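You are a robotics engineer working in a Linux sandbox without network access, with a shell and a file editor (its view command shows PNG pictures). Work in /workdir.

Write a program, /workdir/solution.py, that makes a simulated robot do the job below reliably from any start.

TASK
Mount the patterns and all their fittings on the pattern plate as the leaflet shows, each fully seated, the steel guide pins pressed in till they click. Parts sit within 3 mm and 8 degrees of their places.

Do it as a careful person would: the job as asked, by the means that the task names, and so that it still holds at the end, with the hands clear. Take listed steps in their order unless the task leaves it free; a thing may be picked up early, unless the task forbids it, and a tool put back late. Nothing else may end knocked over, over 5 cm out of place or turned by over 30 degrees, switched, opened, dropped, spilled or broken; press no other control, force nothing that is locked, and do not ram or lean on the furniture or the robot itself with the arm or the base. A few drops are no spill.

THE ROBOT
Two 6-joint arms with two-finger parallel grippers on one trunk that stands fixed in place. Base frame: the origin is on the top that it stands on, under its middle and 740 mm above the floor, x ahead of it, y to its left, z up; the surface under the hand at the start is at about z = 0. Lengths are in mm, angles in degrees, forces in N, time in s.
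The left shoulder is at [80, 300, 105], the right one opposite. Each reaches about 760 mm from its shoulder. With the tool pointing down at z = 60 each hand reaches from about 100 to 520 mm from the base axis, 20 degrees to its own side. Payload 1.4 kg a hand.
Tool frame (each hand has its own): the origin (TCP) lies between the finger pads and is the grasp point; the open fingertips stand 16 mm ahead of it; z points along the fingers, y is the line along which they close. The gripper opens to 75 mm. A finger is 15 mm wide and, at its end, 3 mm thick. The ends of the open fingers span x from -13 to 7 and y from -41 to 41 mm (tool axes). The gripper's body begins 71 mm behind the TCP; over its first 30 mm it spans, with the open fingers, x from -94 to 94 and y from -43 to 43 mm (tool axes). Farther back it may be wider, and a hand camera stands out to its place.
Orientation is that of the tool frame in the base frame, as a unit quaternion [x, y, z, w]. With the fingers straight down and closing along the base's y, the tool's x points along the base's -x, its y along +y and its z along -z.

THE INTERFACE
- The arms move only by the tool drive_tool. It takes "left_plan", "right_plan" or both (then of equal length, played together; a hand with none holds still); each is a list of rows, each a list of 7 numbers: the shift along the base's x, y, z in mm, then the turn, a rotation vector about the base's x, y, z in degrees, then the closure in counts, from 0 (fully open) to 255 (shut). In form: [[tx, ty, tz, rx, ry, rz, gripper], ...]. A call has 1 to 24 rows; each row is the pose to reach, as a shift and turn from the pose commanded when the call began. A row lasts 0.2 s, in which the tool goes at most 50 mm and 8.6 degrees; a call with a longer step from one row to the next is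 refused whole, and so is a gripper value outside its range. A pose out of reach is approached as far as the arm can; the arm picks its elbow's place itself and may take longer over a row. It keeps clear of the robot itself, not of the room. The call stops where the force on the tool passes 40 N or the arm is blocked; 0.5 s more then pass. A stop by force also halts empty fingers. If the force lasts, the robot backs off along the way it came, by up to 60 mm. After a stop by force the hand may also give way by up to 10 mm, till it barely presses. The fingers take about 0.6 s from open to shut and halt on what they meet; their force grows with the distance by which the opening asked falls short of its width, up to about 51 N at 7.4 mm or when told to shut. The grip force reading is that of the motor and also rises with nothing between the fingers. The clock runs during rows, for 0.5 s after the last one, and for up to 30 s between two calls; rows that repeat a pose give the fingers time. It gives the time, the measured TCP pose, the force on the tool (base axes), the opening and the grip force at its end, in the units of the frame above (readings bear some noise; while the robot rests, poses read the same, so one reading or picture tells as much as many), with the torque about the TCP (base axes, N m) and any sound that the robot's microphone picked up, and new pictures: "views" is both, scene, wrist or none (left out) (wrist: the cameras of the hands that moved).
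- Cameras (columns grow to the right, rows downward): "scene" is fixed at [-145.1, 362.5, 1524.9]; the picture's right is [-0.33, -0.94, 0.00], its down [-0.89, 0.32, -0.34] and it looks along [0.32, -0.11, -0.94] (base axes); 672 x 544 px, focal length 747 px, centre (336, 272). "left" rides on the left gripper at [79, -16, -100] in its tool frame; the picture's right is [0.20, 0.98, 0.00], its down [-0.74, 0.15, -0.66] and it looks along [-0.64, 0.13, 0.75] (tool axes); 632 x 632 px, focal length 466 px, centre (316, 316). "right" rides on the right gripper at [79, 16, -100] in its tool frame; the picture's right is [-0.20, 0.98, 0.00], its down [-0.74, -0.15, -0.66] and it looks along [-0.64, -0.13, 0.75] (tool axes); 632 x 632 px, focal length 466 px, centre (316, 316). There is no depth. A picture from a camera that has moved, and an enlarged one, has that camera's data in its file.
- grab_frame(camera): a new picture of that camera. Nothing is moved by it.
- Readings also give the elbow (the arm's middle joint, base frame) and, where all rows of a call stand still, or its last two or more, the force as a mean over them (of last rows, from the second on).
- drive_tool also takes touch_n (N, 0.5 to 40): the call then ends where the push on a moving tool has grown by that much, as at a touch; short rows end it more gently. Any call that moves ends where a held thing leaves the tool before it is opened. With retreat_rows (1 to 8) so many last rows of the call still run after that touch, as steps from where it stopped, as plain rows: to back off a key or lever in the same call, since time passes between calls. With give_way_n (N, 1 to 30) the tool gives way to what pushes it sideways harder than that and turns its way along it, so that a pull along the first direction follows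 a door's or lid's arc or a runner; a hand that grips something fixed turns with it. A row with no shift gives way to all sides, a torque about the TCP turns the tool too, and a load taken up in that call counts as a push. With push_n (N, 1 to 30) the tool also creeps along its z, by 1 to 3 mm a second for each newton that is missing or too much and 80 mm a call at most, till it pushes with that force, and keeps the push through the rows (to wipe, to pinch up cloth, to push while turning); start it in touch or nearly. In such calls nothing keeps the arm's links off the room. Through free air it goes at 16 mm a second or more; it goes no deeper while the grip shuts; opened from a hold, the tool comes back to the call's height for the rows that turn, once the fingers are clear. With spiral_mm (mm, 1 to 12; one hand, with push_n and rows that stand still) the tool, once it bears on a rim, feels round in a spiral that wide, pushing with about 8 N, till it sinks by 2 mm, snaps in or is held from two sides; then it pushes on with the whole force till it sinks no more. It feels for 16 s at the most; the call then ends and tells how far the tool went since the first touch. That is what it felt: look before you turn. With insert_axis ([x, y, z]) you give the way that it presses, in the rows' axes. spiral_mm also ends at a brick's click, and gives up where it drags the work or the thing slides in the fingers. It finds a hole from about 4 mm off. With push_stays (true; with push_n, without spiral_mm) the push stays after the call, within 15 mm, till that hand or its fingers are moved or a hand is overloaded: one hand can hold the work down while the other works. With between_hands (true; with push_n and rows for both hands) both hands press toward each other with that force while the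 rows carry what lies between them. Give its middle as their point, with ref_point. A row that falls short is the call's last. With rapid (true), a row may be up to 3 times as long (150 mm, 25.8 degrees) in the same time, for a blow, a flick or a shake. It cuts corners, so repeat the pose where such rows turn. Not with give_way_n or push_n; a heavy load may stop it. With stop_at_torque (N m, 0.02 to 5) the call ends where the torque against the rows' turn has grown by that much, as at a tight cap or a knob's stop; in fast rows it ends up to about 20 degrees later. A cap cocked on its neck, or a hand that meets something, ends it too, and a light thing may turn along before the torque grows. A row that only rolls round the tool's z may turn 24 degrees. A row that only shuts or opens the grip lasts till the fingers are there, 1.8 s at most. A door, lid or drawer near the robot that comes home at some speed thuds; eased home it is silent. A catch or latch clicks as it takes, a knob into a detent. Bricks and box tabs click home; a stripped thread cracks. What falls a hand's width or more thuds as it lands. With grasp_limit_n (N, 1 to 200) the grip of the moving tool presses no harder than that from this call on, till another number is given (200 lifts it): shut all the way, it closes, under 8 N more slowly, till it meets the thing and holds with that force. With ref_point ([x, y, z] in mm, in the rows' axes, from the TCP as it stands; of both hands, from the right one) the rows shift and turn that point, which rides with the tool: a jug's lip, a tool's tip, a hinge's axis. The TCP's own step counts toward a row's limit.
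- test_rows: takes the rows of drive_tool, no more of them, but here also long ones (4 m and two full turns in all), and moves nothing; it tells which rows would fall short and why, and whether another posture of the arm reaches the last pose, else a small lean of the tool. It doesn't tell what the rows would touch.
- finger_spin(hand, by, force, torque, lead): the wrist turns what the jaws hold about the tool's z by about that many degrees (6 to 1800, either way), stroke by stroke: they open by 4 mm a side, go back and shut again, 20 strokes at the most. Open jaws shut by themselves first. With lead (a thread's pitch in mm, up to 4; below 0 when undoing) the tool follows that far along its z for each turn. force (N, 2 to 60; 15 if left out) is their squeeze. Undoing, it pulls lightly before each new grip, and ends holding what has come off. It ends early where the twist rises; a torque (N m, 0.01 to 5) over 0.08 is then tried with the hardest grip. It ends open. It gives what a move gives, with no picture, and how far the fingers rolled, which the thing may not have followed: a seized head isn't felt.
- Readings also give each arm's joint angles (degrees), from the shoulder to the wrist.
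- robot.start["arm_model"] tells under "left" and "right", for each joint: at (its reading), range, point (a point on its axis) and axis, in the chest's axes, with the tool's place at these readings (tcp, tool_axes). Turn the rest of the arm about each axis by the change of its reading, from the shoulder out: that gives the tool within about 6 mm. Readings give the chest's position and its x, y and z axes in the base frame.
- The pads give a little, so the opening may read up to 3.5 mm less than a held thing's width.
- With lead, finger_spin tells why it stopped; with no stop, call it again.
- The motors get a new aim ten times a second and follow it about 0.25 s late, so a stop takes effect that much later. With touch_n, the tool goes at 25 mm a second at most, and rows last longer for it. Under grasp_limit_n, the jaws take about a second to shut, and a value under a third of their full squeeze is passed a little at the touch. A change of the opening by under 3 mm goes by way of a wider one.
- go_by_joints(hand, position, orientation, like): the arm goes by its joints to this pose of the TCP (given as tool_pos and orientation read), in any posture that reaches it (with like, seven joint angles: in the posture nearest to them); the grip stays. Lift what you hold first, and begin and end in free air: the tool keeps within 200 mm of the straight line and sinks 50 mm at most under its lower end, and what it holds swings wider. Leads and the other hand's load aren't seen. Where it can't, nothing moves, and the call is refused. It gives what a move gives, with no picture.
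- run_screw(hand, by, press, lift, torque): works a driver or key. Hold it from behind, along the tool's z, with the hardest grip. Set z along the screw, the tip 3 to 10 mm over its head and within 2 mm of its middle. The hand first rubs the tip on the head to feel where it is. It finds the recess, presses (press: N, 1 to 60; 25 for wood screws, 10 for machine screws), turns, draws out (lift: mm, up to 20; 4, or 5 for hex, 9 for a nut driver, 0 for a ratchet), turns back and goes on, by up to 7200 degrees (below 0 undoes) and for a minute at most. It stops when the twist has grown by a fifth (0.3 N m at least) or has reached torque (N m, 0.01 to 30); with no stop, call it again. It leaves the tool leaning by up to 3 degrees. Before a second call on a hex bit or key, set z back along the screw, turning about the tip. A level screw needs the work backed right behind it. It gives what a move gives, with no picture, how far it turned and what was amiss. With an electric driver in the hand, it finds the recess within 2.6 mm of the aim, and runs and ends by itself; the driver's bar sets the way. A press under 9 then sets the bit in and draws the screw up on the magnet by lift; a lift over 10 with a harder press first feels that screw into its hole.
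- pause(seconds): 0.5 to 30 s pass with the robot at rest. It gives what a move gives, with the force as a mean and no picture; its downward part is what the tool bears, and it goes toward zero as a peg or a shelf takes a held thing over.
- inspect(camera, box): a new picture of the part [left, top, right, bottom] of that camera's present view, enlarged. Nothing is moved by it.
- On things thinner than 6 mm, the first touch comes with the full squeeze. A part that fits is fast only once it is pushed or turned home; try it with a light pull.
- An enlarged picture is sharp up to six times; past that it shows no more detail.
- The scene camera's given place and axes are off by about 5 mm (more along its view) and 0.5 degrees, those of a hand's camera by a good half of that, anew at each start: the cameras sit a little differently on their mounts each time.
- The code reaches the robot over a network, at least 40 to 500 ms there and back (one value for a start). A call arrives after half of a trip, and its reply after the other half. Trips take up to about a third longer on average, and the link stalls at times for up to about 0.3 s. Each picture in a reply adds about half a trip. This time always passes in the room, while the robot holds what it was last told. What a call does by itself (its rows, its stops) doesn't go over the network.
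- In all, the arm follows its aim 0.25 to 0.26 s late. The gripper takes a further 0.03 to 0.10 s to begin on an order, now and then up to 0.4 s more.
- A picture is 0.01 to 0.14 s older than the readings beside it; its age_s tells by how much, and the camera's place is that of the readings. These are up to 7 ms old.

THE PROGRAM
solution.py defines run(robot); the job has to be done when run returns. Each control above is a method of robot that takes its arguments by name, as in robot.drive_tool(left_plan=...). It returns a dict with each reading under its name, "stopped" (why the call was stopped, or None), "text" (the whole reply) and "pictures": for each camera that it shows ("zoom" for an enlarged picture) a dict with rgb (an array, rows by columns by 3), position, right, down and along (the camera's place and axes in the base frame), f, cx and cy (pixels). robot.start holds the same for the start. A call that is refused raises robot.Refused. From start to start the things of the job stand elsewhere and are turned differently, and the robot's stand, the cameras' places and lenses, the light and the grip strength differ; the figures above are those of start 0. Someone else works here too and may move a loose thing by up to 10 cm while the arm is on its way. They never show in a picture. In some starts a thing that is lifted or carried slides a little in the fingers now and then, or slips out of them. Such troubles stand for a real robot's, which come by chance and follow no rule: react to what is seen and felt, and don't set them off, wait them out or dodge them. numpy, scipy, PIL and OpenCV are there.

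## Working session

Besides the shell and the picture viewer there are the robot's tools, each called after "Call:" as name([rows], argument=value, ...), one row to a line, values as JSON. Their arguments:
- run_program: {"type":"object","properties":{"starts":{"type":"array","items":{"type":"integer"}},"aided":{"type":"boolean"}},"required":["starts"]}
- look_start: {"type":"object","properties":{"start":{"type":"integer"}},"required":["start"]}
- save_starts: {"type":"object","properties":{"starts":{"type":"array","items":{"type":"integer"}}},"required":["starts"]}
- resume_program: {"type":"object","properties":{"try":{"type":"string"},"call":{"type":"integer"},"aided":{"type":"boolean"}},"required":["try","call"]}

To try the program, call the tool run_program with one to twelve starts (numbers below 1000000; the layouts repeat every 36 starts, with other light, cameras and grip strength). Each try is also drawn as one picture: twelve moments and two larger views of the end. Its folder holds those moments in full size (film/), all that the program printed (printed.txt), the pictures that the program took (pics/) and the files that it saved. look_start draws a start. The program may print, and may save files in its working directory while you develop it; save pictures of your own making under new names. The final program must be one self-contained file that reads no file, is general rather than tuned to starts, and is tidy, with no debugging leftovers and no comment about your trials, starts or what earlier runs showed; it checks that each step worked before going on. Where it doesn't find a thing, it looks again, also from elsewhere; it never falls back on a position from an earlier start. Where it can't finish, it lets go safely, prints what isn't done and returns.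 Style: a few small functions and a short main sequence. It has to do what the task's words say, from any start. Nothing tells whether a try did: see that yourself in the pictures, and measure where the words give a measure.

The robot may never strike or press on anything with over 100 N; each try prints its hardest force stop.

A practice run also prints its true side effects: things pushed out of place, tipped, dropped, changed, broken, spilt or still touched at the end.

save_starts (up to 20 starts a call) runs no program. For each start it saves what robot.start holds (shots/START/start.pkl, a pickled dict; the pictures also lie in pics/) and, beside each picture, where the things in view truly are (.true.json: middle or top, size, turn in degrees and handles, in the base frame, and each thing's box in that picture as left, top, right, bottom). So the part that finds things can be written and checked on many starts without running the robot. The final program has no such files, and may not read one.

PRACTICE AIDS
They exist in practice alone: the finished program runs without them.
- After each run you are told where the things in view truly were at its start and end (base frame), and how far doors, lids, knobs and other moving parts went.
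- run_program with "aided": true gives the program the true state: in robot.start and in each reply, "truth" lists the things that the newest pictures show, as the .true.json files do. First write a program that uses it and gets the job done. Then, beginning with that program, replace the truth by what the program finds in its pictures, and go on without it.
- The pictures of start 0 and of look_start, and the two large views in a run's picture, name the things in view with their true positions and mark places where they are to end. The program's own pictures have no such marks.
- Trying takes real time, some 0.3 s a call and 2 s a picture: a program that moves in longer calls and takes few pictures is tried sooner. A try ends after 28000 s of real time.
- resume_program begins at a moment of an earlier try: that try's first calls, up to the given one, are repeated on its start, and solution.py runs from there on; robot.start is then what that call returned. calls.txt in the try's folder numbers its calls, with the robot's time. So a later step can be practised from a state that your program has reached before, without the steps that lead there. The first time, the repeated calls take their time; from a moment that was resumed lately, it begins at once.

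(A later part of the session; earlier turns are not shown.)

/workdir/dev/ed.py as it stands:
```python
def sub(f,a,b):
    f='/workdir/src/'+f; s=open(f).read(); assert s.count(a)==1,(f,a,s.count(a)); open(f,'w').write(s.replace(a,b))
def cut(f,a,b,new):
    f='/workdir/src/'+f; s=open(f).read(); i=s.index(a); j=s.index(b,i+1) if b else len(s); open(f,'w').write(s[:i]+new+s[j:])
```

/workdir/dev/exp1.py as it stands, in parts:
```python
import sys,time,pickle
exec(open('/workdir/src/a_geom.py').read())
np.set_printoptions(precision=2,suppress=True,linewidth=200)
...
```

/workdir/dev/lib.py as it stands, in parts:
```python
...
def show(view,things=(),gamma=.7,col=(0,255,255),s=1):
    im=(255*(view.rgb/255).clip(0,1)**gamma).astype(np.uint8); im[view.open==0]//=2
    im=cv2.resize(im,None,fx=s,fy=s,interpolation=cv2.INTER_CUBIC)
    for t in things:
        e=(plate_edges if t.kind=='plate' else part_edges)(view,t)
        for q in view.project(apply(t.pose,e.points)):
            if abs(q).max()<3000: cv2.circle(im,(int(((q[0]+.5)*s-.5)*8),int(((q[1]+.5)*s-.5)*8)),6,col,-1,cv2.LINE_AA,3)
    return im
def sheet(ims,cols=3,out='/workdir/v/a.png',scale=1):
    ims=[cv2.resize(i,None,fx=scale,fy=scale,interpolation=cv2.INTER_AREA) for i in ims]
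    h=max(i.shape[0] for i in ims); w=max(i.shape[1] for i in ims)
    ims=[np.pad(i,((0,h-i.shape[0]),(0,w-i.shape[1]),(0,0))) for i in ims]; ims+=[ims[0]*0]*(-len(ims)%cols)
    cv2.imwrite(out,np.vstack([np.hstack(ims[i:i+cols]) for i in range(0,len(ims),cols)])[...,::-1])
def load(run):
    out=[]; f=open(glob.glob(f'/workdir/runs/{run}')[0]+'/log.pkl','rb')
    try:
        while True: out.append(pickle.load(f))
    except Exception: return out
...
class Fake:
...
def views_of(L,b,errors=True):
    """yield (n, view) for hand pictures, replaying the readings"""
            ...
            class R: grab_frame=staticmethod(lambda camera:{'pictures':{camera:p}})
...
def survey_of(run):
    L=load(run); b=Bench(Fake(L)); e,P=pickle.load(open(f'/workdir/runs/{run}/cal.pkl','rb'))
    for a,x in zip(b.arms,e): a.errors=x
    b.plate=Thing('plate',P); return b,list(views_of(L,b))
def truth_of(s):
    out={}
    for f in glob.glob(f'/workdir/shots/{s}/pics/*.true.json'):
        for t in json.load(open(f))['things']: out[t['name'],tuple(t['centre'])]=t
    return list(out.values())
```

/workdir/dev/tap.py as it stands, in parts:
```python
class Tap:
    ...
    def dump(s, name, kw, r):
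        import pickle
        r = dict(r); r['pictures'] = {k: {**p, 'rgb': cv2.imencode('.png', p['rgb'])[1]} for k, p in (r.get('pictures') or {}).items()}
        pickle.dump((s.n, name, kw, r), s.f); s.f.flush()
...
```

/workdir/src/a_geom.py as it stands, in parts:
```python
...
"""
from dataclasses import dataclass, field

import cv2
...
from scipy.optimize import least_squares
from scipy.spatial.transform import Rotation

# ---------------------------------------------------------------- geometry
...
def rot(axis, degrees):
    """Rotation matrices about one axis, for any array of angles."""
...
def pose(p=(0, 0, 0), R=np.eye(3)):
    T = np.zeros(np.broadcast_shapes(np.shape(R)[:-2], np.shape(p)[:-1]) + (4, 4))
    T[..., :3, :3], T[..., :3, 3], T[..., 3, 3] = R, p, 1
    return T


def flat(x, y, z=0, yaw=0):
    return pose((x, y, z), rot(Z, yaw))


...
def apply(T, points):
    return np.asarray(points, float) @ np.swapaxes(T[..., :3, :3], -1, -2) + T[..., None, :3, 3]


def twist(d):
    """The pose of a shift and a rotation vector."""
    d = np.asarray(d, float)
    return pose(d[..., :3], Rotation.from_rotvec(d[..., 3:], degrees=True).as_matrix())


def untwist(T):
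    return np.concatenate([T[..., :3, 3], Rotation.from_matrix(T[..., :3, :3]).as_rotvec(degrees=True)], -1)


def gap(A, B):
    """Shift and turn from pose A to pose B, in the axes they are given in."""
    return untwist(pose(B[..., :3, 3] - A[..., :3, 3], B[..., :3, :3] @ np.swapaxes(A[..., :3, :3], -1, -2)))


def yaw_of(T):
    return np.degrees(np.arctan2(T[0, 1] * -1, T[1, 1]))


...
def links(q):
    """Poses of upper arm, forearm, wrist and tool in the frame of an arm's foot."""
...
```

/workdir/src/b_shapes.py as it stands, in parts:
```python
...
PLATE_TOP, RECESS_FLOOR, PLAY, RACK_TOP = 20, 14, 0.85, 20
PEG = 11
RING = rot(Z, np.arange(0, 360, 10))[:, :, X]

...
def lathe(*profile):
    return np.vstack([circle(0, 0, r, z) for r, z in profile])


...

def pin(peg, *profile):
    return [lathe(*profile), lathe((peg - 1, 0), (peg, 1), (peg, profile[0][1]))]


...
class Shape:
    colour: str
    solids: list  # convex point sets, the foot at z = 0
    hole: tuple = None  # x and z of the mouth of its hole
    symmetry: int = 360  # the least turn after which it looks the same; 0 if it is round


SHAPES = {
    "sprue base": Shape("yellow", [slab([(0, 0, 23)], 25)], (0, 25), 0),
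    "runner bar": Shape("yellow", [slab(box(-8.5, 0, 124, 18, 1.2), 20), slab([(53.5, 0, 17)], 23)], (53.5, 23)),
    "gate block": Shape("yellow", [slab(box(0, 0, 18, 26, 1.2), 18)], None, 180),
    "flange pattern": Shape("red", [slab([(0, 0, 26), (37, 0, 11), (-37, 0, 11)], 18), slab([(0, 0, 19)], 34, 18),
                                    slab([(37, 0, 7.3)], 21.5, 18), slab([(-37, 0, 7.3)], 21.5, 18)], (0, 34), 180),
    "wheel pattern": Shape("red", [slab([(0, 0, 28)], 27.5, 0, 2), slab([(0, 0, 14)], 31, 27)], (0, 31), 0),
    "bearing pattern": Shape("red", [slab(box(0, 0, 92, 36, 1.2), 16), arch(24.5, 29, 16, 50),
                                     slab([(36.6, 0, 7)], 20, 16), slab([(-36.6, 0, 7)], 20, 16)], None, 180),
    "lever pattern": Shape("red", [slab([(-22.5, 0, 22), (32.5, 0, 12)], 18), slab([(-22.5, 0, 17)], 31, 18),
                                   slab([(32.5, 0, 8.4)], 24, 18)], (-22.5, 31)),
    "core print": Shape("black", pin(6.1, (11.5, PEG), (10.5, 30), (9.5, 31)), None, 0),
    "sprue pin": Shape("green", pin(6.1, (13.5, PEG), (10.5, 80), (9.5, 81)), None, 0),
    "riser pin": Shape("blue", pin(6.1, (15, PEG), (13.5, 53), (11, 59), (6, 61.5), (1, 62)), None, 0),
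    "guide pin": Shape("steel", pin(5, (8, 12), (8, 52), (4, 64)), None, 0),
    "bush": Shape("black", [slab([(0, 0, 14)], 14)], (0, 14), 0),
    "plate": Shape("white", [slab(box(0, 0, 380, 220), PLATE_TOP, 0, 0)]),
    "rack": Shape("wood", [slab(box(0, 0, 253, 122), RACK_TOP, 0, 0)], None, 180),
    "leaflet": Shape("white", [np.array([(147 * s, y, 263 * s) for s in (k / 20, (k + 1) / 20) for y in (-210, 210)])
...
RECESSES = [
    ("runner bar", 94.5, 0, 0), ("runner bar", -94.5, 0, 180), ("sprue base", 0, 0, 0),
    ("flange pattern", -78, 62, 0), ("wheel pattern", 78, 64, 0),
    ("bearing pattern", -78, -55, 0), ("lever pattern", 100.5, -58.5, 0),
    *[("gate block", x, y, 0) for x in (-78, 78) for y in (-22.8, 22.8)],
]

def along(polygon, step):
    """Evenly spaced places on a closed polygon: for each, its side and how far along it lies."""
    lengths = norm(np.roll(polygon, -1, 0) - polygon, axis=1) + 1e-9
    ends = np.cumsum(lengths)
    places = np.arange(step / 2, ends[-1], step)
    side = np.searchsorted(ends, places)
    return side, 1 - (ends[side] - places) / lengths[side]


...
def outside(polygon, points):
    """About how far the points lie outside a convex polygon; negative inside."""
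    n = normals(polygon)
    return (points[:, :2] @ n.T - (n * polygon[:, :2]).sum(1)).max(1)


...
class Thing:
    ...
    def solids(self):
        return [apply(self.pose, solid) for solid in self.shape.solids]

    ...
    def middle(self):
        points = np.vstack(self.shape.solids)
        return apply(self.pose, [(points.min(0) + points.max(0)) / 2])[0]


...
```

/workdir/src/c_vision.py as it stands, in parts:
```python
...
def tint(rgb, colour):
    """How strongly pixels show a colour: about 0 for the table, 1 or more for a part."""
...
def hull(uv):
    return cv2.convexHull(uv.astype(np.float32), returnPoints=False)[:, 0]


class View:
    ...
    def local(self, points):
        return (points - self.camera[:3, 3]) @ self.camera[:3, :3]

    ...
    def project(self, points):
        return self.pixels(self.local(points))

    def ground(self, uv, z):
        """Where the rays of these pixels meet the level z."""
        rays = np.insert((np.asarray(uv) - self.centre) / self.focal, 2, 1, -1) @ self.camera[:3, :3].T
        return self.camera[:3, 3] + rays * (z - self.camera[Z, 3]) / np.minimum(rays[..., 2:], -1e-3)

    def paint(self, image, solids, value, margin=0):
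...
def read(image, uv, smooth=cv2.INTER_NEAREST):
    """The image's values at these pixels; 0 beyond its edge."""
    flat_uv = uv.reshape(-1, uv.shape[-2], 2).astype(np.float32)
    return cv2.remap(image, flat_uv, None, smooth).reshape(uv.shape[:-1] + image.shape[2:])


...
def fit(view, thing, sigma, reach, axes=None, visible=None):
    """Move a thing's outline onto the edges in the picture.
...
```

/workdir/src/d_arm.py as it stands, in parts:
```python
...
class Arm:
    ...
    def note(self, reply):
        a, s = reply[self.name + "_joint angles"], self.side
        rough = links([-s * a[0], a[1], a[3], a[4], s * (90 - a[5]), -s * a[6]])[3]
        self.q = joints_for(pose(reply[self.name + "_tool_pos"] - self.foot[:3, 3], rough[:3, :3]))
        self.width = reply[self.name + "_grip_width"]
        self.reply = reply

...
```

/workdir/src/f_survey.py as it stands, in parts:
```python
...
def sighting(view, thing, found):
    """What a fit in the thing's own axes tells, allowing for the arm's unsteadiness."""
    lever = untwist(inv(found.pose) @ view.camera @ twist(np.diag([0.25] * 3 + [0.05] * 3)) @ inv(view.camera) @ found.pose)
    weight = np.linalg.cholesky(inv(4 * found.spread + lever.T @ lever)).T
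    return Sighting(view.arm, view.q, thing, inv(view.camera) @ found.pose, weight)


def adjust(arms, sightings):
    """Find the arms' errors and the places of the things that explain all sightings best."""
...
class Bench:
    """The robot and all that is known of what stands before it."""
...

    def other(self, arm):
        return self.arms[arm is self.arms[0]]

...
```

```bash
cd /workdir && cat > dev/t1.py <<'E'
exec(open('/workdir/dev/lib.py').read())
ims=[]
for s in (3,22):
    b,V=survey_of(f'013_start{s}'); cnt={}
    for v in V:
        cnt[v.arm.name]=k=cnt.get(v.arm.name,0)+1
        found = fit(v, b.plate, (20, 20, 20, 4, 4, 4), 24, b.plate.pose)
        if found.share>.55 and found.count>150:
            true=b.plate.pose@inv(found.pose)@v.camera
            tool=true@inv(v.camera)@v.arm.tool(v.q)
            print(s,v.arm.name,k,v.q.round(0),round(found.share,2),found.count,'err at tcp',gap(v.arm.tool(v.q),tool))
E
python3 dev/t1.py
```

```text
3 left 1 [ 22. -30. 119.  75.  30. -73.] 0.96 519 err at tcp [ 0.52  0.81  0.25 -0.01  0.14  0.18]
3 left 2 [ -5.  11.  90.  79.  14. -94.] 0.99 445 err at tcp [ 0.06  0.16 -0.34 -0.07 -0.24  0.04]
3 left 3 [ -46.  -15.  104.   82.  -21. -107.] 0.98 573 err at tcp [-0.48  0.07  0.58 -0.21  0.07 -0.11]
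3 left 4 [-19. -36. 116.  77.  10.  -0.] 0.97 483 err at tcp [ 0.07  0.03  0.64  0.03  0.08 -0.15]
3 left 5 [  9. -38. 123.  82.   6.  89.] 0.96 534 err at tcp [ 0.03 -0.43  0.63  0.07  0.04 -0.06]
3 left 6 [-17. -10. 111.  75. -15. 100.] 0.86 405 err at tcp [-0.08  0.38  0.15  0.06  0.01  0.06]
3 left 7 [-46. -34. 136.  70. -41. 100.] 0.94 414 err at tcp [ 0.44  0.43  0.05 -0.07  0.1   0.01]
3 left 8 [-61.  -5. 113.  78. -41.  97.] 0.95 562 err at tcp [ 1.26  0.3   0.05 -0.18 -0.01  0.05]
3 left 9 [-91. -33. 130.  84. -46.  60.] 0.96 496 err at tcp [0.24 0.64 0.21 0.04 0.22 0.  ]
3 left 10 [ 69. -23. 123.  79.  42. -96.] 0.97 631 err at tcp [-0.21 -2.01  0.15 -0.18  0.18 -0.16]
3 left 11 [  85.    0.  100.   73.   51. -100.] 1.0 245 err at tcp [-0.39 -0.17 -1.28 -0.57 -0.07  0.1 ]
3 left 15 [ 18. -21. 101.  81.  40. -81.] 0.97 447 err at tcp [ 0.28  1.09 -0.11 -0.09  0.14  0.15]
3 left 16 [-24. -11.  89.  73.  20. -97.] 1.0 256 err at tcp [-0.13 -0.5   0.92  0.01 -0.17  0.01]
3 right 1 [ 56.  24.  67.  59. -24.  43.] 0.99 656 err at tcp [ 0.33 -0.6  -0.85 -0.25  0.11 -0.09]
3 right 2 [ 45.  -4.  84.  76. -30.   5.] 1.0 721 err at tcp [ 0.14 -1.55  0.65 -0.12  0.02  0.16]
3 right 3 [ 56. -33. 111.  57. -21.  72.] 1.0 729 err at tcp [-0.19 -2.57  1.59  0.18  0.05 -0.03]
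3 right 4 [ 31.   4.  93.  52. -50. 101.] 1.0 700 err at tcp [-0.56  1.01  0.58 -0.19  0.1   0.23]
3 right 5 [ 32.  -8. 132.   1. -63. 109.] 1.0 681 err at tcp [ 1.68  0.2   1.59 -0.07  0.27 -0.06]
3 right 6 [ 47.  60.  16.  79. -46.  83.] 0.97 554 err at tcp [ 1.16  1.05  8.95  1.29 -1.17 -0.11]
3 right 7 [ 66.  14.  92.  29.  -4. -80.] 0.99 508 err at tcp [ 1.18  0.18 -0.38 -0.25  0.35 -0.12]
3 right 8 [ 81.  -4.  87.  75.  15. -79.] 1.0 654 err at tcp [ 0.26 -0.84  1.25  0.01  0.05 -0.11]
3 right 9 [  71.  -32.  117.   52.    6. -101.] 1.0 601 err at tcp [-0.64 -0.49  2.8   0.09  0.16  0.16]
3 right 10 [  67.   35.   40.   74.    1. -110.] 0.99 567 err at tcp [-2.02  1.1  -1.5  -0.12  0.13  0.07]
22 left 1 [-71.  16.  71.  69. -14. -47.] 0.91 647 err at tcp [ 0.52  0.29  0.55  0.03  0.14 -0.01]
22 left 2 [-57. -10. 120.  20.  11. -90.] 0.94 583 err at tcp [-1.08 -0.34 -0.05  0.14 -0.06 -0.11]
22 left 3 [-12. -30. 135.  29.  63. -92.] 0.99 718 err at tcp [-0.64 -1.25  0.03 -0.13 -0.06  0.07]
22 left 4 [ -13.   28.   78.   58.   62. -107.] 1.0 667 err at tcp [ 0.56 -0.68 -1.02  0.01  0.09  0.03]
22 left 5 [-32.  40.  55.  79.  54.   3.] 0.96 584 err at tcp [ 0.93  0.07  0.29  0.14 -0.06  0.16]
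22 left 6 [-28.  -7. 100.  69.  39.   4.] 0.97 698 err at tcp [-0.07 -0.05 -0.11 -0.05 -0.06  0.06]
22 left 7 [-58.  -3. 110.  32.   0. 106.] 0.96 572 err at tcp [ 0.15  0.9  -0.02 -0.01  0.16  0.07]
22 left 8 [-81.  11.  67.  73. -35.  92.] 1.0 694 err at tcp [ 0.83  0.62  0.7  -0.    0.1  -0.05]
22 left 9 [-51.  37.  39.  81.  15. 109.] 0.95 543 err at tcp [-0.35 -0.81 -0.29  0.05  0.01 -0.17]
22 left 10 [-100.  -37.  126.   68.  -47.   93.] 0.99 714 err at tcp [ 0.22  0.42  0.23 -0.12  0.11  0.03]
22 left 17 [-55. -14.  95.  83.  28. -98.] 1.0 162 err at tcp [ 0.96  1.36 -1.32 -0.51 -0.28 -0.02]
22 right 1 [-49. -40. 128.  78. -48. 106.] 0.91 643 err at tcp [ 0.51  0.16  0.39  0.02  0.03 -0.15]
22 right 2 [-31.  11.  92.  82. -38.  91.] 0.89 495 err at tcp [ 1.03  0.09  0.26 -0.22  0.07 -0.1 ]
22 right 3 [  4. -25. 124.  60. -28.  57.] 0.89 493 err at tcp [-0.47 -0.4  -0.35 -0.08  0.04 -0.2 ]
22 right 4 [ 23.  11.  76.  81.  -7. 110.] 0.95 581 err at tcp [ 0.4  -0.71  0.33 -0.03  0.12 -0.09]
22 right 5 [ 50. -39. 124.  62.  17.  95.] 0.94 542 err at tcp [-0.4   0.01 -0.25 -0.08 -0.02  0.19]
22 right 6 [ 49. -35. 133.  62.  33. -98.] 0.95 512 err at tcp [ 0.17  0.31  0.72  0.11 -0.05  0.15]
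22 right 7 [ 83.  -4. 115.  73.  45. -96.] 0.94 506 err at tcp [ 1.57 -0.87  0.45  0.24  0.05 -0.08]
22 right 8 [ 34.  17.  82.  81.  14. -92.] 0.84 395 err at tcp [-0.1   0.86 -0.3  -0.06  0.13  0.22]
22 right 9 [   8.  -37.  125.   70.   -4. -109.] 0.8 488 err at tcp [ 0.15  0.36  0.14 -0.   -0.01  0.08]
22 right 10 [-16.  -2.  95.  80. -17. -40.] 0.8 413 err at tcp [ 0.06  0.29 -0.41 -0.01  0.16  0.17]
22 right 12 [ 36. -33. 133.  28.   5. 102.] 0.82 305 err at tcp [ 0.53 -0.92 -0.71 -0.12  0.17 -0.03]
22 right 13 [  4. -17. 122.  80. -40.  94.] 0.79 205 err at tcp [-0.99  1.2   0.35 -0.18 -0.35  0.21]
22 right 14 [-34.  23.  73.  70. -55. 114.] 0.94 317 err at tcp [2.01 2.3  0.12 0.07 0.39 0.19]
22 right 21 [ 84. -24. 108.  82.  19.  92.] 0.94 508 err at tcp [ 0.22 -0.33 -0.25 -0.07 -0.03 -0.04]
```

```bash
cd /workdir && cat > dev/t1.py <<'E'
exec(open('/workdir/dev/lib.py').read())
L=load('013_start3'); b=Bench(Fake(L))
k=0
for v in views_of(L,b):
    a=v.arm; q=a.q.copy(); a.note(a.reply); 
    if a.name=='right':
        k+=1; print(k,v.n,(q-a.q),norm(gap(links(q)[3],links(a.q)[3])[:3]).round(1),[r['pictures'][a.name].get('age_s') for n,_,_,r in L if n==v.n])
E
python3 dev/t1.py | head -12
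```

```text
1 54 [-0.    0.05 -0.19  0.21 -0.07 -0.  ] 0.6 [0.093]
2 56 [ 0.13 -0.01 -0.23  0.19  0.    0.05] 1.3 [0.076]
3 58 [-0.17  0.12 -0.26  0.21 -0.11 -0.12] 0.9 [0.071]
4 60 [-0.1   0.07 -0.1   0.03 -0.    0.08] 0.9 [0.079]
5 62 [-0.05 -0.08  0.07  0.05  0.09  0.  ] 0.4 [0.075]
6 64 [-0.04  1.88 -4.51  2.12 -0.01  0.05] 3.6 [0.076]
7 67 [ 0.09 -0.34  0.53 -0.17 -0.08  0.07] 2.0 [0.097]
8 69 [ 0.11 -0.28  0.25  0.02 -0.12  0.12] 1.5 [0.067]
9 71 [-0.13 -0.43  0.26  0.14 -0.23 -0.09] 1.8 [0.093]
10 73 [ 0.03 -0.63  1.08 -0.4  -0.03  0.12] 1.7 [0.073]
11 75 [ 0.11 -0.37  0.17  0.13 -0.08  0.06] 1.7 [0.073]
12 77 [ 0.25 -0.28  0.1   0.21  0.06  0.19] 1.5 [0.072]
```

```bash
cd /workdir && cat > dev/t1.py <<'E'
exec(open('/workdir/dev/lib.py').read())
ims=[]
for s,P in ((3,(119,-5)),(22,(480,-480)),(0,(346,-106)),(10,(450,-297)),(21,(294,-382))):
    b,V=survey_of(f'013_start{s}')
    V=[v for v in V if read(v.open,v.project(np.array([[*P,30.]])))[0]>0 and v.arm.name=='right']
    V.sort(key=lambda v:norm(v.local(np.array([*P,30.])))); v=V[min(1,len(V)-1)]
    lg=np.log(v.rgb+8); c=lg[...,0]-lg[...,2]; lum=lg.mean(2)
    ok=v.open>0
    m=np.median(c[ok&(c>0.25)&(c<.9)]); print(s,m)
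    f=lambda a:cv2.cvtColor((a.clip(0,1)*255).astype(np.uint8),cv2.COLOR_GRAY2RGB)
    ims+=[show(v),f((m-c)/m*ok),f(tint(v.rgb,'yellow')*ok)]
sheet(ims,6,scale=.45)
E
python3 dev/t1.py
```

```text
3 0.46029615
22 0.36000466
0 0.48322606
10 0.33732033
21 0.39711952
```

View /workdir/v/a.png

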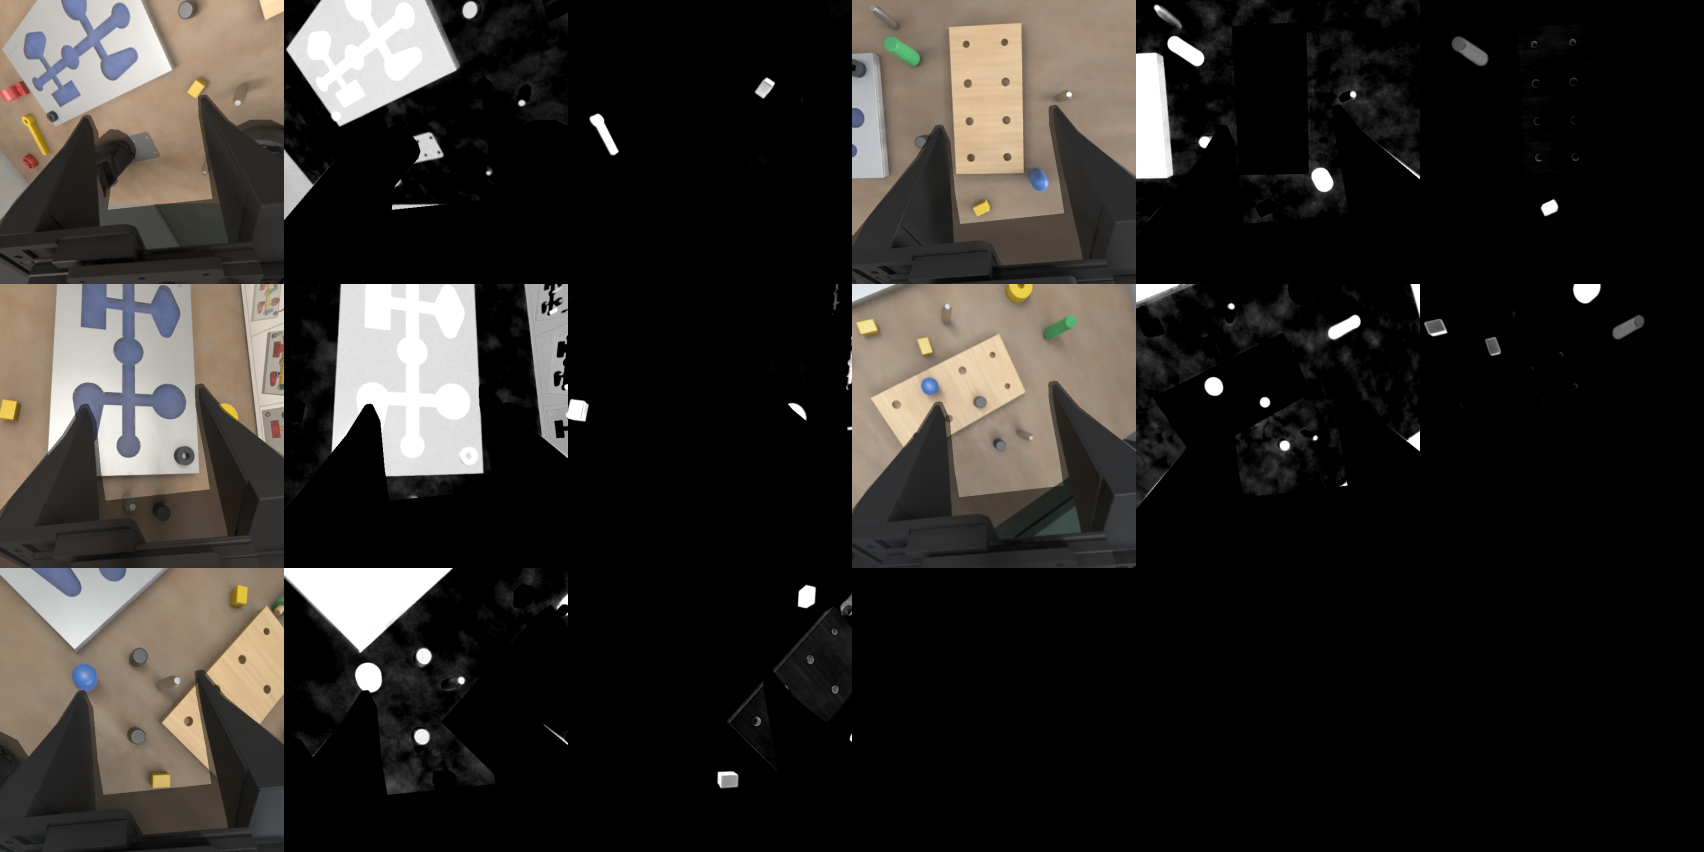

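```bash
cd /workdir && cat > dev/t1.py <<'E'
exec(open('/workdir/dev/ed.py').read())
sub('b_shapes.py','''    symmetry: int = 360  # the least turn after which it looks the same; 0 if it is round
''','''    symmetry: int = 360  # the least turn after which it looks the same; 0 if it is round
    peg: float = 0  # the length of its peg, if it is a pin

    @cached_property
    def corners(self):
        points = np.vstack(self.solids)
        return points[ConvexHull(points).vertices]

    @cached_property
    def centre(self):
        return (self.corners.min(0) + self.corners.max(0)) / 2

    @cached_property
    def stances(self):
        """Its poses at rest on a level, with its centre over the origin: upright, and for a pin lying."""
        turns = [np.eye(3)]
        if self.peg:
            (shoulder, low), (tip, high) = self.solids[0][[0, len(RING)]][:, [X, Z]]
            turns.append(rot(Y, 90 + np.degrees(np.arctan2(shoulder - tip, high - low))))
        return [pose(np.append(-(R @ self.centre)[:2], -(self.corners @ R[Z]).min()), R) for R in turns]
''')
sub('b_shapes.py','''    "core print": Shape("black", pin(6.1, (11.5, PEG), (10.5, 30), (9.5, 31)), None, 0),
    "sprue pin": Shape("green", pin(6.1, (13.5, PEG), (10.5, 80), (9.5, 81)), None, 0),
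    "riser pin": Shape("blue", pin(6.1, (15, PEG), (13.5, 53), (11, 59), (6, 61.5), (1, 62)), None, 0),
    "guide pin": Shape("steel", pin(5, (8, 12), (8, 52), (4, 64)), None, 0),
''','''    "core print": pin("black", 6.1, (11.5, 11), (10.5, 30), (9.5, 31)),
    "sprue pin": pin("green", 6.1, (13.5, 11), (10.5, 80), (9.5, 81)),
    "riser pin": pin("blue", 6.1, (15, 11), (13.5, 53), (11, 59), (6, 61.5), (1, 62)),
    "guide pin": pin("steel", 5, (8, 12), (8, 52), (4, 64)),
''')
sub('b_shapes.py','''def pin(peg, *profile):
    return [lathe(*profile), lathe((peg - 1, 0), (peg, 1), (peg, profile[0][1]))]
''','''def pin(colour, radius, *profile):
    peg = profile[0][1]
    return Shape(colour, [lathe(*profile), lathe((radius - 1, 0), (radius, 1), (radius, peg))], None, 0, peg)
''')
sub('b_shapes.py','PEG = 11\n','')
sub('b_shapes.py','''        points = np.vstack(self.shape.solids)
        return apply(self.pose, [(points.min(0) + points.max(0)) / 2])[0]
''','''        return apply(self.pose, [self.shape.centre])[0]

    @property
    def corners(self):
        return apply(self.pose, self.shape.corners)
''')
sub('a_geom.py','''from dataclasses import dataclass, field
''','''from collections import Counter
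from dataclasses import dataclass, replace
from functools import cached_property
''')
sub('a_geom.py','''from scipy.spatial.transform import Rotation
''','''from scipy.spatial import ConvexHull
from scipy.spatial.transform import Rotation
''')
sub('b_shapes.py','''

def along(polygon, step):''','''WANTED = Counter(kind for kind, *_ in RECESSES) + Counter({"core print": 3, "sprue pin": 1, "riser pin": 2, "guide pin": 2})


def along(polygon, step):''')
E
python3 dev/t1.py
cat > src/g_find.py <<'E'


# ------------------------------------------------------- finding the parts

BEARINGS = RING[::2, :2]
RESTING = (12, 12, 2, 1.5, 1.5, 12)  # how far a guess at a resting thing may be off


def patches(view):
    """The outline of each patch that stands out from the table, with the colours that a part there may have."""
    r, g, b = np.moveaxis(np.log(view.rgb + 8), -1, 0)
    red, gold = r - g, g - b
    table = ((view.open > 0) & (abs(red + gold - 0.5) < 0.3) & (abs(red - gold) < 0.2))[::4, ::4]
    red0, gold0, light0 = (np.median(np.append(a[::4, ::4][table], usual)) for a, usual in ((red, 0.22), (gold, 0.22), (r, 5)))
    grey = (red + gold < (red0 + gold0) / 2) & (red + gold > -0.5) & (red > -0.3)
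    masks = [(red - red0 > 0.25, ["red"]), ((gold - gold0 > 0.25) & (abs(red - red0) < 0.3), ["yellow"]),
             ((red < -0.3) & (gold > 0), ["green"]), ((red + gold < -0.5) & (gold < 0), ["blue"]),
             (grey, ["black", "steel"]), (grey & (r < light0 - 0.5), ["black"])]
    inner = cv2.erode(view.open, np.ones((5, 5)), borderValue=0)
    for mask, colours in masks:
        mask = cv2.morphologyEx(mask.astype(np.uint8) & view.open, cv2.MORPH_OPEN, np.ones((3, 3)))
        for contour in cv2.findContours(mask, cv2.RETR_EXTERNAL, cv2.CHAIN_APPROX_NONE)[0]:
            outline = contour[:, 0].astype(float)
            if len(outline) > 12 and read(inner, outline).mean() > 0.85:
                yield outline, colours


def match_outline(view, outline, points, stance, level, turns):
    """The resting pose in which the points cover the outline best, and by how many mm they miss it."""
    reach = (outline @ BEARINGS.T).max(0) + 0.5
    anchor = apply(stance, points).mean(0)
    uv = np.tile(outline.mean(0), (len(turns), 1))
    for _ in range(3):
        places = view.ground(uv, level + anchor[Z])
        poses = pose(places, rot(Z, turns)) @ pose(-anchor) @ stance
        miss = reach - (view.project(apply(poses, points)) @ BEARINGS.T).max(1)
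        uv += 2 * miss @ BEARINGS / len(BEARINGS)
    miss = np.sqrt((miss ** 2).mean(1)) * view.local(places)[:, Z] / view.focal
    return poses[miss.argmin()], miss.min()


def guesses(bench, view, outline, kinds):
    """Things that would look like the outline, the likeliest first."""
    found = []
    for kind in kinds:
        shape = SHAPES[kind]
        for lying, stance in enumerate(shape.stances):
            turns = np.arange(0, 360 if lying else shape.symmetry or 1, 6)
            cap = shape.corners[shape.corners[:, Z] > 2 * shape.centre[Z] - 1]
            for points in [shape.corners] + [cap] * (shape.colour == "steel" and not lying):
                for level in (0, PLATE_TOP):
                    sunk = shape.peg * (level > 0 and not lying)
                    T, miss = match_outline(view, outline, points, stance, level - sunk, turns)
                    thing = Thing(kind, T, level if sunk else -10)
                    if miss < (9 if lying and shape.colour == "steel" else 5) and bench.level(thing.middle) == level:
                        found.append((miss, thing))
    return [thing for _, thing in sorted(found, key=lambda entry: entry[0])[:3]]


def unhidden(view, thing, others):
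    """The part of a view in which none of the others stands before the thing."""
    distance = norm(view.local(thing.middle))
    before = [s for t in others if t is not thing and norm(view.local(t.middle)) < distance for s in t.solids]
    return view.paint(view.open.copy(), before, 0)


def confirm(thing, views, others=(), most=4):
    """Fit a guess in the nearest views that show it, and score it by how well they agree."""
    showing = [v for v in views if v.local(thing.middle)[Z] > 60 and read(v.open, v.project(thing.corners)).mean() > 0.8]
    shares, thing.seen = [], []
    for view in sorted(showing, key=lambda v: norm(v.local(thing.middle)))[:most]:
        visible = unhidden(view, thing, others)
        if read(visible, view.project(thing.corners)).mean() > 0.5:
            found = fit(view, thing, RESTING, 10, visible=visible)
            shares.append(found.share)
            if found.share > 0.5:
                thing.seen.append((view, found))
    thing.score = np.sum(shares) / (len(shares) + 0.25)
    if thing.seen:
        weights = np.array([inv(found.spread + np.eye(6)) for _, found in thing.seen])
        axes = pose(thing.middle)
        moves = np.array([untwist(inv(axes) @ found.pose @ inv(thing.pose) @ axes) for _, found in thing.seen])
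        free = [0, 1, 5]
        move = np.zeros(6)
        move[free] = np.linalg.solve(weights.sum(0)[free][:, free], (weights @ moves[..., None]).sum(0)[free, 0])
        thing.pose = axes @ twist(move) @ inv(axes) @ thing.pose
    return thing


def overlap(a, b):
    """Whether the centre of one thing lies within the other."""
    return any(outside(t.corners[hull(t.corners[:, :2])], other.middle[None])[0] < 2 for t, other in ((a, b), (b, a)))


def identify(bench, views, kinds):
    """Add the parts of these kinds that the views show and that are not yet known."""
    found = []
    for view in views:
        known = [t for t in bench.things + found if t.kind in WANTED and t.score > 0.7]
        taken = view.paint(np.zeros_like(view.open), bench.leaflet.solids + [s for t in known for s in t.solids], 1, 4)
        for outline, colours in patches(view):
            if read(taken, outline).mean() < 0.6:
                options = guesses(bench, view, outline, [kind for kind in kinds if SHAPES[kind].colour in colours])
                found += [confirm(thing, views, known) for thing in options]
    for thing in sorted(found, key=lambda t: -t.score):
        parts = [t for t in bench.things if t.kind in WANTED]
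        if thing.score > 0.45 and thing.kind in bench.missing() and not any(overlap(thing, t) for t in parts):
            bench.things.append(thing)
    return found


def find_rack(bench, views):
    """The rack, as the brightest patch of wood in a map put together from the views."""
    places = np.stack(np.broadcast_arrays(np.arange(-150, 900, 4)[:, None], np.arange(-950, 950, 4), RACK_TOP), -1)
    total, count = np.zeros((2, *places.shape[:2]))
    for view in views:
        r, g, b = np.moveaxis(np.log(view.rgb + 8), -1, 0)
        wood = (view.open > 0) & (r - b > 0.2) & (r - g < 0.4) & (g - b < 0.7)
        if wood.any():
            uv, local = view.project(places), view.local(places)
            weight = read(wood.astype(np.uint8), uv) * (local[..., Z] > 60) / norm(local, axis=2) ** 2
            total += weight * (read(g, uv) - np.percentile(g[wood], 35) > 0.25)
            count += weight
    bright = cv2.morphologyEx((total > 0.6 * count + 1e-7).astype(np.uint8), cv2.MORPH_OPEN, np.ones((7, 7)))
    options = []
    for contour in cv2.findContours(bright, cv2.RETR_EXTERNAL, cv2.CHAIN_APPROX_NONE)[0]:
        (x, y), size, turn = cv2.minAreaRect(places[contour[:, 0, 1], contour[:, 0, 0], :2].astype(np.float32))
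        options.append((norm(np.sort(size) - (122, 253)), flat(x, y, 0, turn + 90 * (size[0] < size[1]))))
    return [Thing("rack", T, score=miss) for miss, T in sorted(options, key=lambda option: option[0])[:1] if miss < 80]
E
cat > dev/t1.py <<'E'
exec(open('/workdir/dev/ed.py').read())
sub('f_survey.py','''    def other(self, arm):''','''    def missing(self):
        return WANTED - Counter(thing.kind for thing in self.things)

    def level(self, point):
        """The height of what lies under a point; None where no part can be."""
        low, high = self.table
        if (point[:2] < low - 20).any() or (point[:2] > high + 20).any() or min(norm(point[:2] - a.foot[:2, 3]) for a in self.arms) < 50:
            return None
        boards = [thing for thing in self.things if thing.kind in ("plate", "rack")]
        return PLATE_TOP * any((abs(apply(inv(t.pose), [point])[0]) < t.shape.corners.max(0))[:2].all() for t in boards)

    def other(self, arm):''')
E
python3 dev/t1.py
cat > dev/det.py <<'E'
exec(open('/workdir/dev/lib.py').read())
for s in map(int,sys.argv[1:]):
    b,V=survey_of(f'013_start{s}'); t0=time.time()
    b.things=[b.plate]+find_rack(b,V); t1=time.time()
    F=identify(b,V,WANTED); print('==',s,len(V),len(F),round(t1-t0,1),round(time.time()-t1,1),b.missing())
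    T=truth_of(s)
    for t in b.things[1:]:
        c=[x for x in T if x['name']==t.kind and norm(np.array(x['centre'])-t.middle)<30]
        print('  %-16s %.2f n%d'%(t.kind,t.score,len(getattr(t,'seen',[]))),t.middle.round(),'lying' if t.pose[2,2]<.5 else round(yaw_of(t.pose)),*([(t.middle-c[0]['centre']).round(1),c[0]['yaw']] if c else []))
    rej=[t for t in F if t not in b.things and not any(overlap(t,u) and u.kind==t.kind and u.pose[2,2]*t.pose[2,2]+(1-u.pose[2,2])*(1-t.pose[2,2])>.5 for u in b.things)]
    print('  rejected',[(t.kind,round(t.score,2),t.middle.round().tolist()) for t in sorted(rej,key=lambda t:-t.score)[:4]])
E
python3 dev/det.py 0 3 | sed 's/np.float64//g'
```

```text
== 0 44 214 0.6 14.7 Counter()
  rack             10.82 n0 [ 368. -272.   10.] 180
  riser pin        0.94 n4 [ 539. -420.   31.] 1 [ -4.4 -11.    0. ] -20.0
  riser pin        0.94 n4 [ 568. -180.   31.] -1 [  0.4 -10.5  -0. ] -110.0
  core print       0.94 n4 [ 398. -131.   16.] 0 [ 0.3 -7.5 -0.5] -45.0
  guide pin        0.93 n4 [ 573. -365.   32.] 1
  core print       0.92 n3 [ 362. -376.   16.] 0 [-3.7 -8.  -0.5] -62.0
  core print       0.91 n4 [129. -96.  16.] 1 [ 0.2 -3.4 -0.5] -13.0
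  sprue base       0.89 n4 [512.   8.  13.] 0 [  3.4 -10.8  -0.5] 135.0
  gate block       0.88 n4 [ 289. -132.    9.] 83 [ 0.3 -5.   0. ] -97.0
  runner bar       0.86 n4 [508. 485.  11.] 180 [12.2 -9.1 -0.5] -180.0
  gate block       0.85 n4 [ 600. -281.    9.] 18 [ -1.  -11.9   0. ] -162.0
  flange pattern   0.84 n4 [280. 374.  17.] 99 [ 9.  -6.4 -0. ] 100.0
  sprue pin        0.83 n4 [ 72. -61.  41.] 0
  lever pattern    0.83 n4 [627. 398.  15.] 150 [ 11.4 -13.3  -0.5] 152.0
  gate block       0.83 n4 [188.  16.   9.] 172 [ 1.1 -4.8  0. ] 173.0
  wheel pattern    0.82 n4 [415. 647.  16.] 0 [16.6 -7.  -0.5] 43.0
  runner bar       0.82 n4 [237. 543.  11.] 109 [13.  -3.7 -0.5] 110.0
  bearing pattern  0.81 n4 [392. 375.  25.] 73 [11.3 -7.6  0. ] 74.0
  guide pin        0.76 n4 [ 349. -112.   32.] 1
  gate block       0.75 n4 [133.  -1.   9.] 42 [ 1.6 -3.6  0. ] -137.0
  rejected [('guide pin', (0.69), [127.0, -96.0, 32.0]), ('core print', (0.48), [275.0, 265.0, 31.0]), ('core print', (0.48), [430.0, -58.0, 31.0]), ('core print', (0.48), [433.0, -51.0, 31.0])]
== 3 44 269 0.5 17.3 Counter()
  rack             5.27 n0 [ 314. -109.   10.] 2
  core print       0.94 n4 [244.  29.  16.] 1 [-8.7  4.6 -0.5] 100.0
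  sprue pin        0.94 n4 [503.  -8.  41.] 1 [-8.2 13.2 -0.5] -20.0
  riser pin        0.93 n4 [466. 166.  31.] 1 [-12.6  11.7  -0. ] 65.0
  runner bar       0.93 n4 [164. 594.  11.] -16 [-26.1   4.9  -0.5] -18.0
  core print       0.92 n4 [436.  14.  16.] 1 [-8.6 11.5 -0.5] 131.0
  sprue base       0.90 n4 [634.  13.  13.] 0 [-7.8 17.  -0.5] -129.0
  guide pin        0.89 n4 [111.  -4.  32.] -1 [-8.4  0.8  0. ] -67.0
  lever pattern    0.89 n4 [383. 783.  16.] 82
  flange pattern   0.86 n2 [ 88. 465.  17.] 109 [-21.8   1.9  -0. ] 107.0
  wheel pattern    0.85 n4 [ 85. 756.  16.] -1 [-29.3   5.6  -0.5] -147.0
  gate block       0.85 n4 [136.  60.   9.] 33 [-10.4   1.8   0. ] 32.0
  guide pin        0.85 n3 [ 4. 81. 32.] 1
  gate block       0.84 n3 [ 95. -84.   9.] 158 [-6.8  0.5 -0. ] 156.0
  riser pin        0.79 n2 [ 293. -214.   14.] lying
  gate block       0.79 n4 [ 359. -196.    9.] 4 [-4.   7.4  0. ] 2.0
  gate block       0.76 n4 [356.   3.   9.] 72 [-8.   7.9 -0. ] 70.0
  bearing pattern  0.75 n3 [299. 550.  25.] 85 [-23.8   8.6  -0. ] -98.0
  core print       0.73 n3 [443. 333.  15.] 0 [-16.1  11.4  -0.5] -12.0
  runner bar       0.70 n3 [441. 624.  11.] 163
  rejected [('riser pin', (0.55), [481.0, 161.0, 14.0]), ('core print', (0.45), [195.0, 440.0, 25.0]), ('wheel pattern', (0.45), [388.0, 761.0, 16.0]), ('core print', (0.45), [370.0, 118.0, 25.0])]
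```

```bash
cd /workdir && cat > dev/det2.py <<'E'
exec(open('/workdir/dev/lib.py').read())
def rigid(b,s):
    T=truth_of(s); A=[];B=[]
    for t in b.things:
        c=[x for x in T if x['name']==t.kind and norm(np.array(x['centre'])-t.middle)<45]
        if c: A.append(t.middle[:2]); B.append(c[0]['centre'][:2])
    A,B=np.array(A),np.array(B); a,bb=A-A.mean(0),B-B.mean(0)
    th=np.degrees(np.arctan2((a[:,0]*bb[:,1]-a[:,1]*bb[:,0]).sum(),(a*bb).sum())); r=a@rot(Z,th)[:2,:2].T-bb
    print('   rot %.2f shift'%th,(B.mean(0)-A.mean(0)),'resid rms %.2f max %.2f'%(np.sqrt((r**2).sum(1).mean()),norm(r,axis=1).max()))
for s in map(int,sys.argv[1:]):
    b,V=survey_of(f'013_start{s}'); t0=time.time()
    b.things=[b.plate]+find_rack(b,V); t1=time.time()
    F=identify(b,V,WANTED); print('==',s,len(V),len(F),round(t1-t0,1),round(time.time()-t1,1),b.missing())
    pickle.dump([(t.kind,t.pose,t.floor,t.score) for t in b.things],open(f'runs/013_start{s}/things.pkl','wb'))
    rigid(b,s)
    print([(t.kind,round(t.score,2)) for t in b.things if t.score<.7])
    t0=time.time(); S=[]
    for v in V:
        for t in b.things:
            if t.kind=='rack' or v.local(t.middle)[Z]<60 or norm(v.local(t.middle))>600 or read(v.open,v.project(t.corners)).mean()<(.8 if t.kind!='plate' else 0): continue
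            found=fit(v,t,(12,12,12,3,3,6),10,t.pose,unhidden(v,t,b.things[2:]))
            if found.share>.7 and found.count>(150 if t.kind=='plate' else 25): S.append(sighting(v,t,found))
    t1=time.time(); sol=adjust(b.arms,S); r=sol.fun[:6*len(S)].reshape(-1,6)
    print(len(S),round(t1-t0,1),round(time.time()-t1,1),np.median(abs(r),0)*1.48,r.std(0)); print(b.arms[0].errors,'\n',b.arms[1].errors)
    rigid(b,s)
    pickle.dump([(x.arm.name,x.q,b.things.index(x.thing),x.local,x.weight) for x in S],open(f'runs/013_start{s}/sight.pkl','wb'))
E
python3 dev/det2.py 0 3 10 | sed 's/np.float64//g' > /tmp/a.txt & python3 dev/det2.py 21 22 | sed 's/np.float64//g'; wait; cat /tmp/a.txt
```

```text
== 21 44 280 0.6 18.3 Counter()
   rot -1.49 shift [ 5.72 -4.3 ] resid rms 1.90 max 3.77
[('plate', 0), ('wheel pattern', (0.59)), ('guide pin', (0.49))]
108 1.6 0.4 [0.94 1.06 0.59 0.28 0.19 0.19] [1.04 1.35 0.87 0.45 0.56 0.55]
[ 3.38  1.47 -4.47  0.35 -1.3   1.03  0.    1.16 -0.31  4.64 -1.14 -2.54 -0.05  1.34  1.78  0.01 -0.13 -0.18] 
 [-3.06 -1.37 -2.92 -0.24 -0.83  1.05  0.    0.74 -0.71 -0.13 -1.38 -5.84  1.03 -1.65  1.52  0.05  0.17 -0.04]
   rot -1.49 shift [ 6.   -4.22] resid rms 1.68 max 3.43
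== 22 44 329 0.7 27.7 Counter()
   rot 0.02 shift [ 1.13 -0.31] resid rms 1.80 max 4.05
[('plate', 0), ('core print', (0.7)), ('wheel pattern', (0.67))]
111 1.7 1.2 [1.25 1.26 0.55 0.34 0.26 0.32] [1.39 1.62 0.87 0.4  0.57 0.63]
[-0.19 -1.37  2.02  0.26 -0.77 -0.25 -0.    0.4   0.72 -0.44 -1.18  2.14  0.18  0.32 -0.65  0.16  0.1   0.12] 
 [ 0.37  1.11 -3.09 -0.23 -0.54 -0.04 -0.    0.24 -0.32  0.56 -0.44 -3.01 -1.36 -1.95 -2.3   0.34 -0.06 -0.03]
   rot -0.01 shift [ 1.3  -0.49] resid rms 1.58 max 2.86
== 0 44 214 0.5 13.6 Counter()
   rot 1.09 shift [-4.48  7.72] resid rms 1.24 max 2.31
[('plate', 0)]
137 1.6 1.8 [0.93 0.97 0.56 0.25 0.26 0.22] [1.26 1.26 0.76 0.55 0.61 0.49]
[-1.58  2.61 -0.03  0.52 -0.82 -0.43 -0.   -0.14  0.74 -3.49  2.04 -1.02 -0.54 -2.88  5.02  0.13 -0.    0.02] 
 [ 1.59 -2.72 -2.33 -0.25 -0.25 -0.58 -0.    0.21 -0.28  1.42  1.59  2.58  0.28 -0.56 -3.29 -0.05 -0.01  0.02]
   rot 1.09 shift [-4.44  7.76] resid rms 1.40 max 3.58
== 3 44 269 0.7 19.0 Counter()
   rot -1.61 shift [14.17 -7.71] resid rms 1.65 max 3.79
[('plate', 0), ('runner bar', (0.7))]
115 1.5 1.8 [1.24 1.16 0.77 0.18 0.24 0.12] [1.93 2.12 2.95 0.69 0.98 0.57]
[ 4.8  -0.42 -6.07  0.09 -1.51  2.32  0.    1.05  0.24  4.46  1.64  1.03 -3.94  2.02 -8.14 -0.27 -0.15  0.15] 
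 [-5.09 -0.14 -0.06 -0.24 -0.62  1.25  0.    0.56 -0.06 -1.49 -0.95 -1.81  0.23  3.95 -2.23 -0.11 -0.27 -0.28]
   rot -1.58 shift [13.91 -8.14] resid rms 1.54 max 3.20
== 10 44 161 0.9 12.7 Counter()
   rot -0.01 shift [-2.59 -2.03] resid rms 2.02 max 3.73
[('plate', 0)]
107 1.6 0.5 [1.2  1.01 0.76 0.26 0.22 0.26] [1.22 1.22 0.89 0.4  0.57 0.57]
[-0.52 -0.61 -1.26  0.09 -0.71 -0.26 -0.    0.27  0.17 -1.05 -1.14  0.59  0.85  3.63 -2.27 -0.29  0.29  0.19] 
 [ 0.5   0.2   0.74 -0.23 -0.69 -0.31 -0.    0.33  0.41 -1.18 -0.98 -1.89 -0.58  1.54 -1.7  -0.01 -0.06 -0.05]
   rot -0.08 shift [-2.6  -2.33] resid rms 2.15 max 5.12
```

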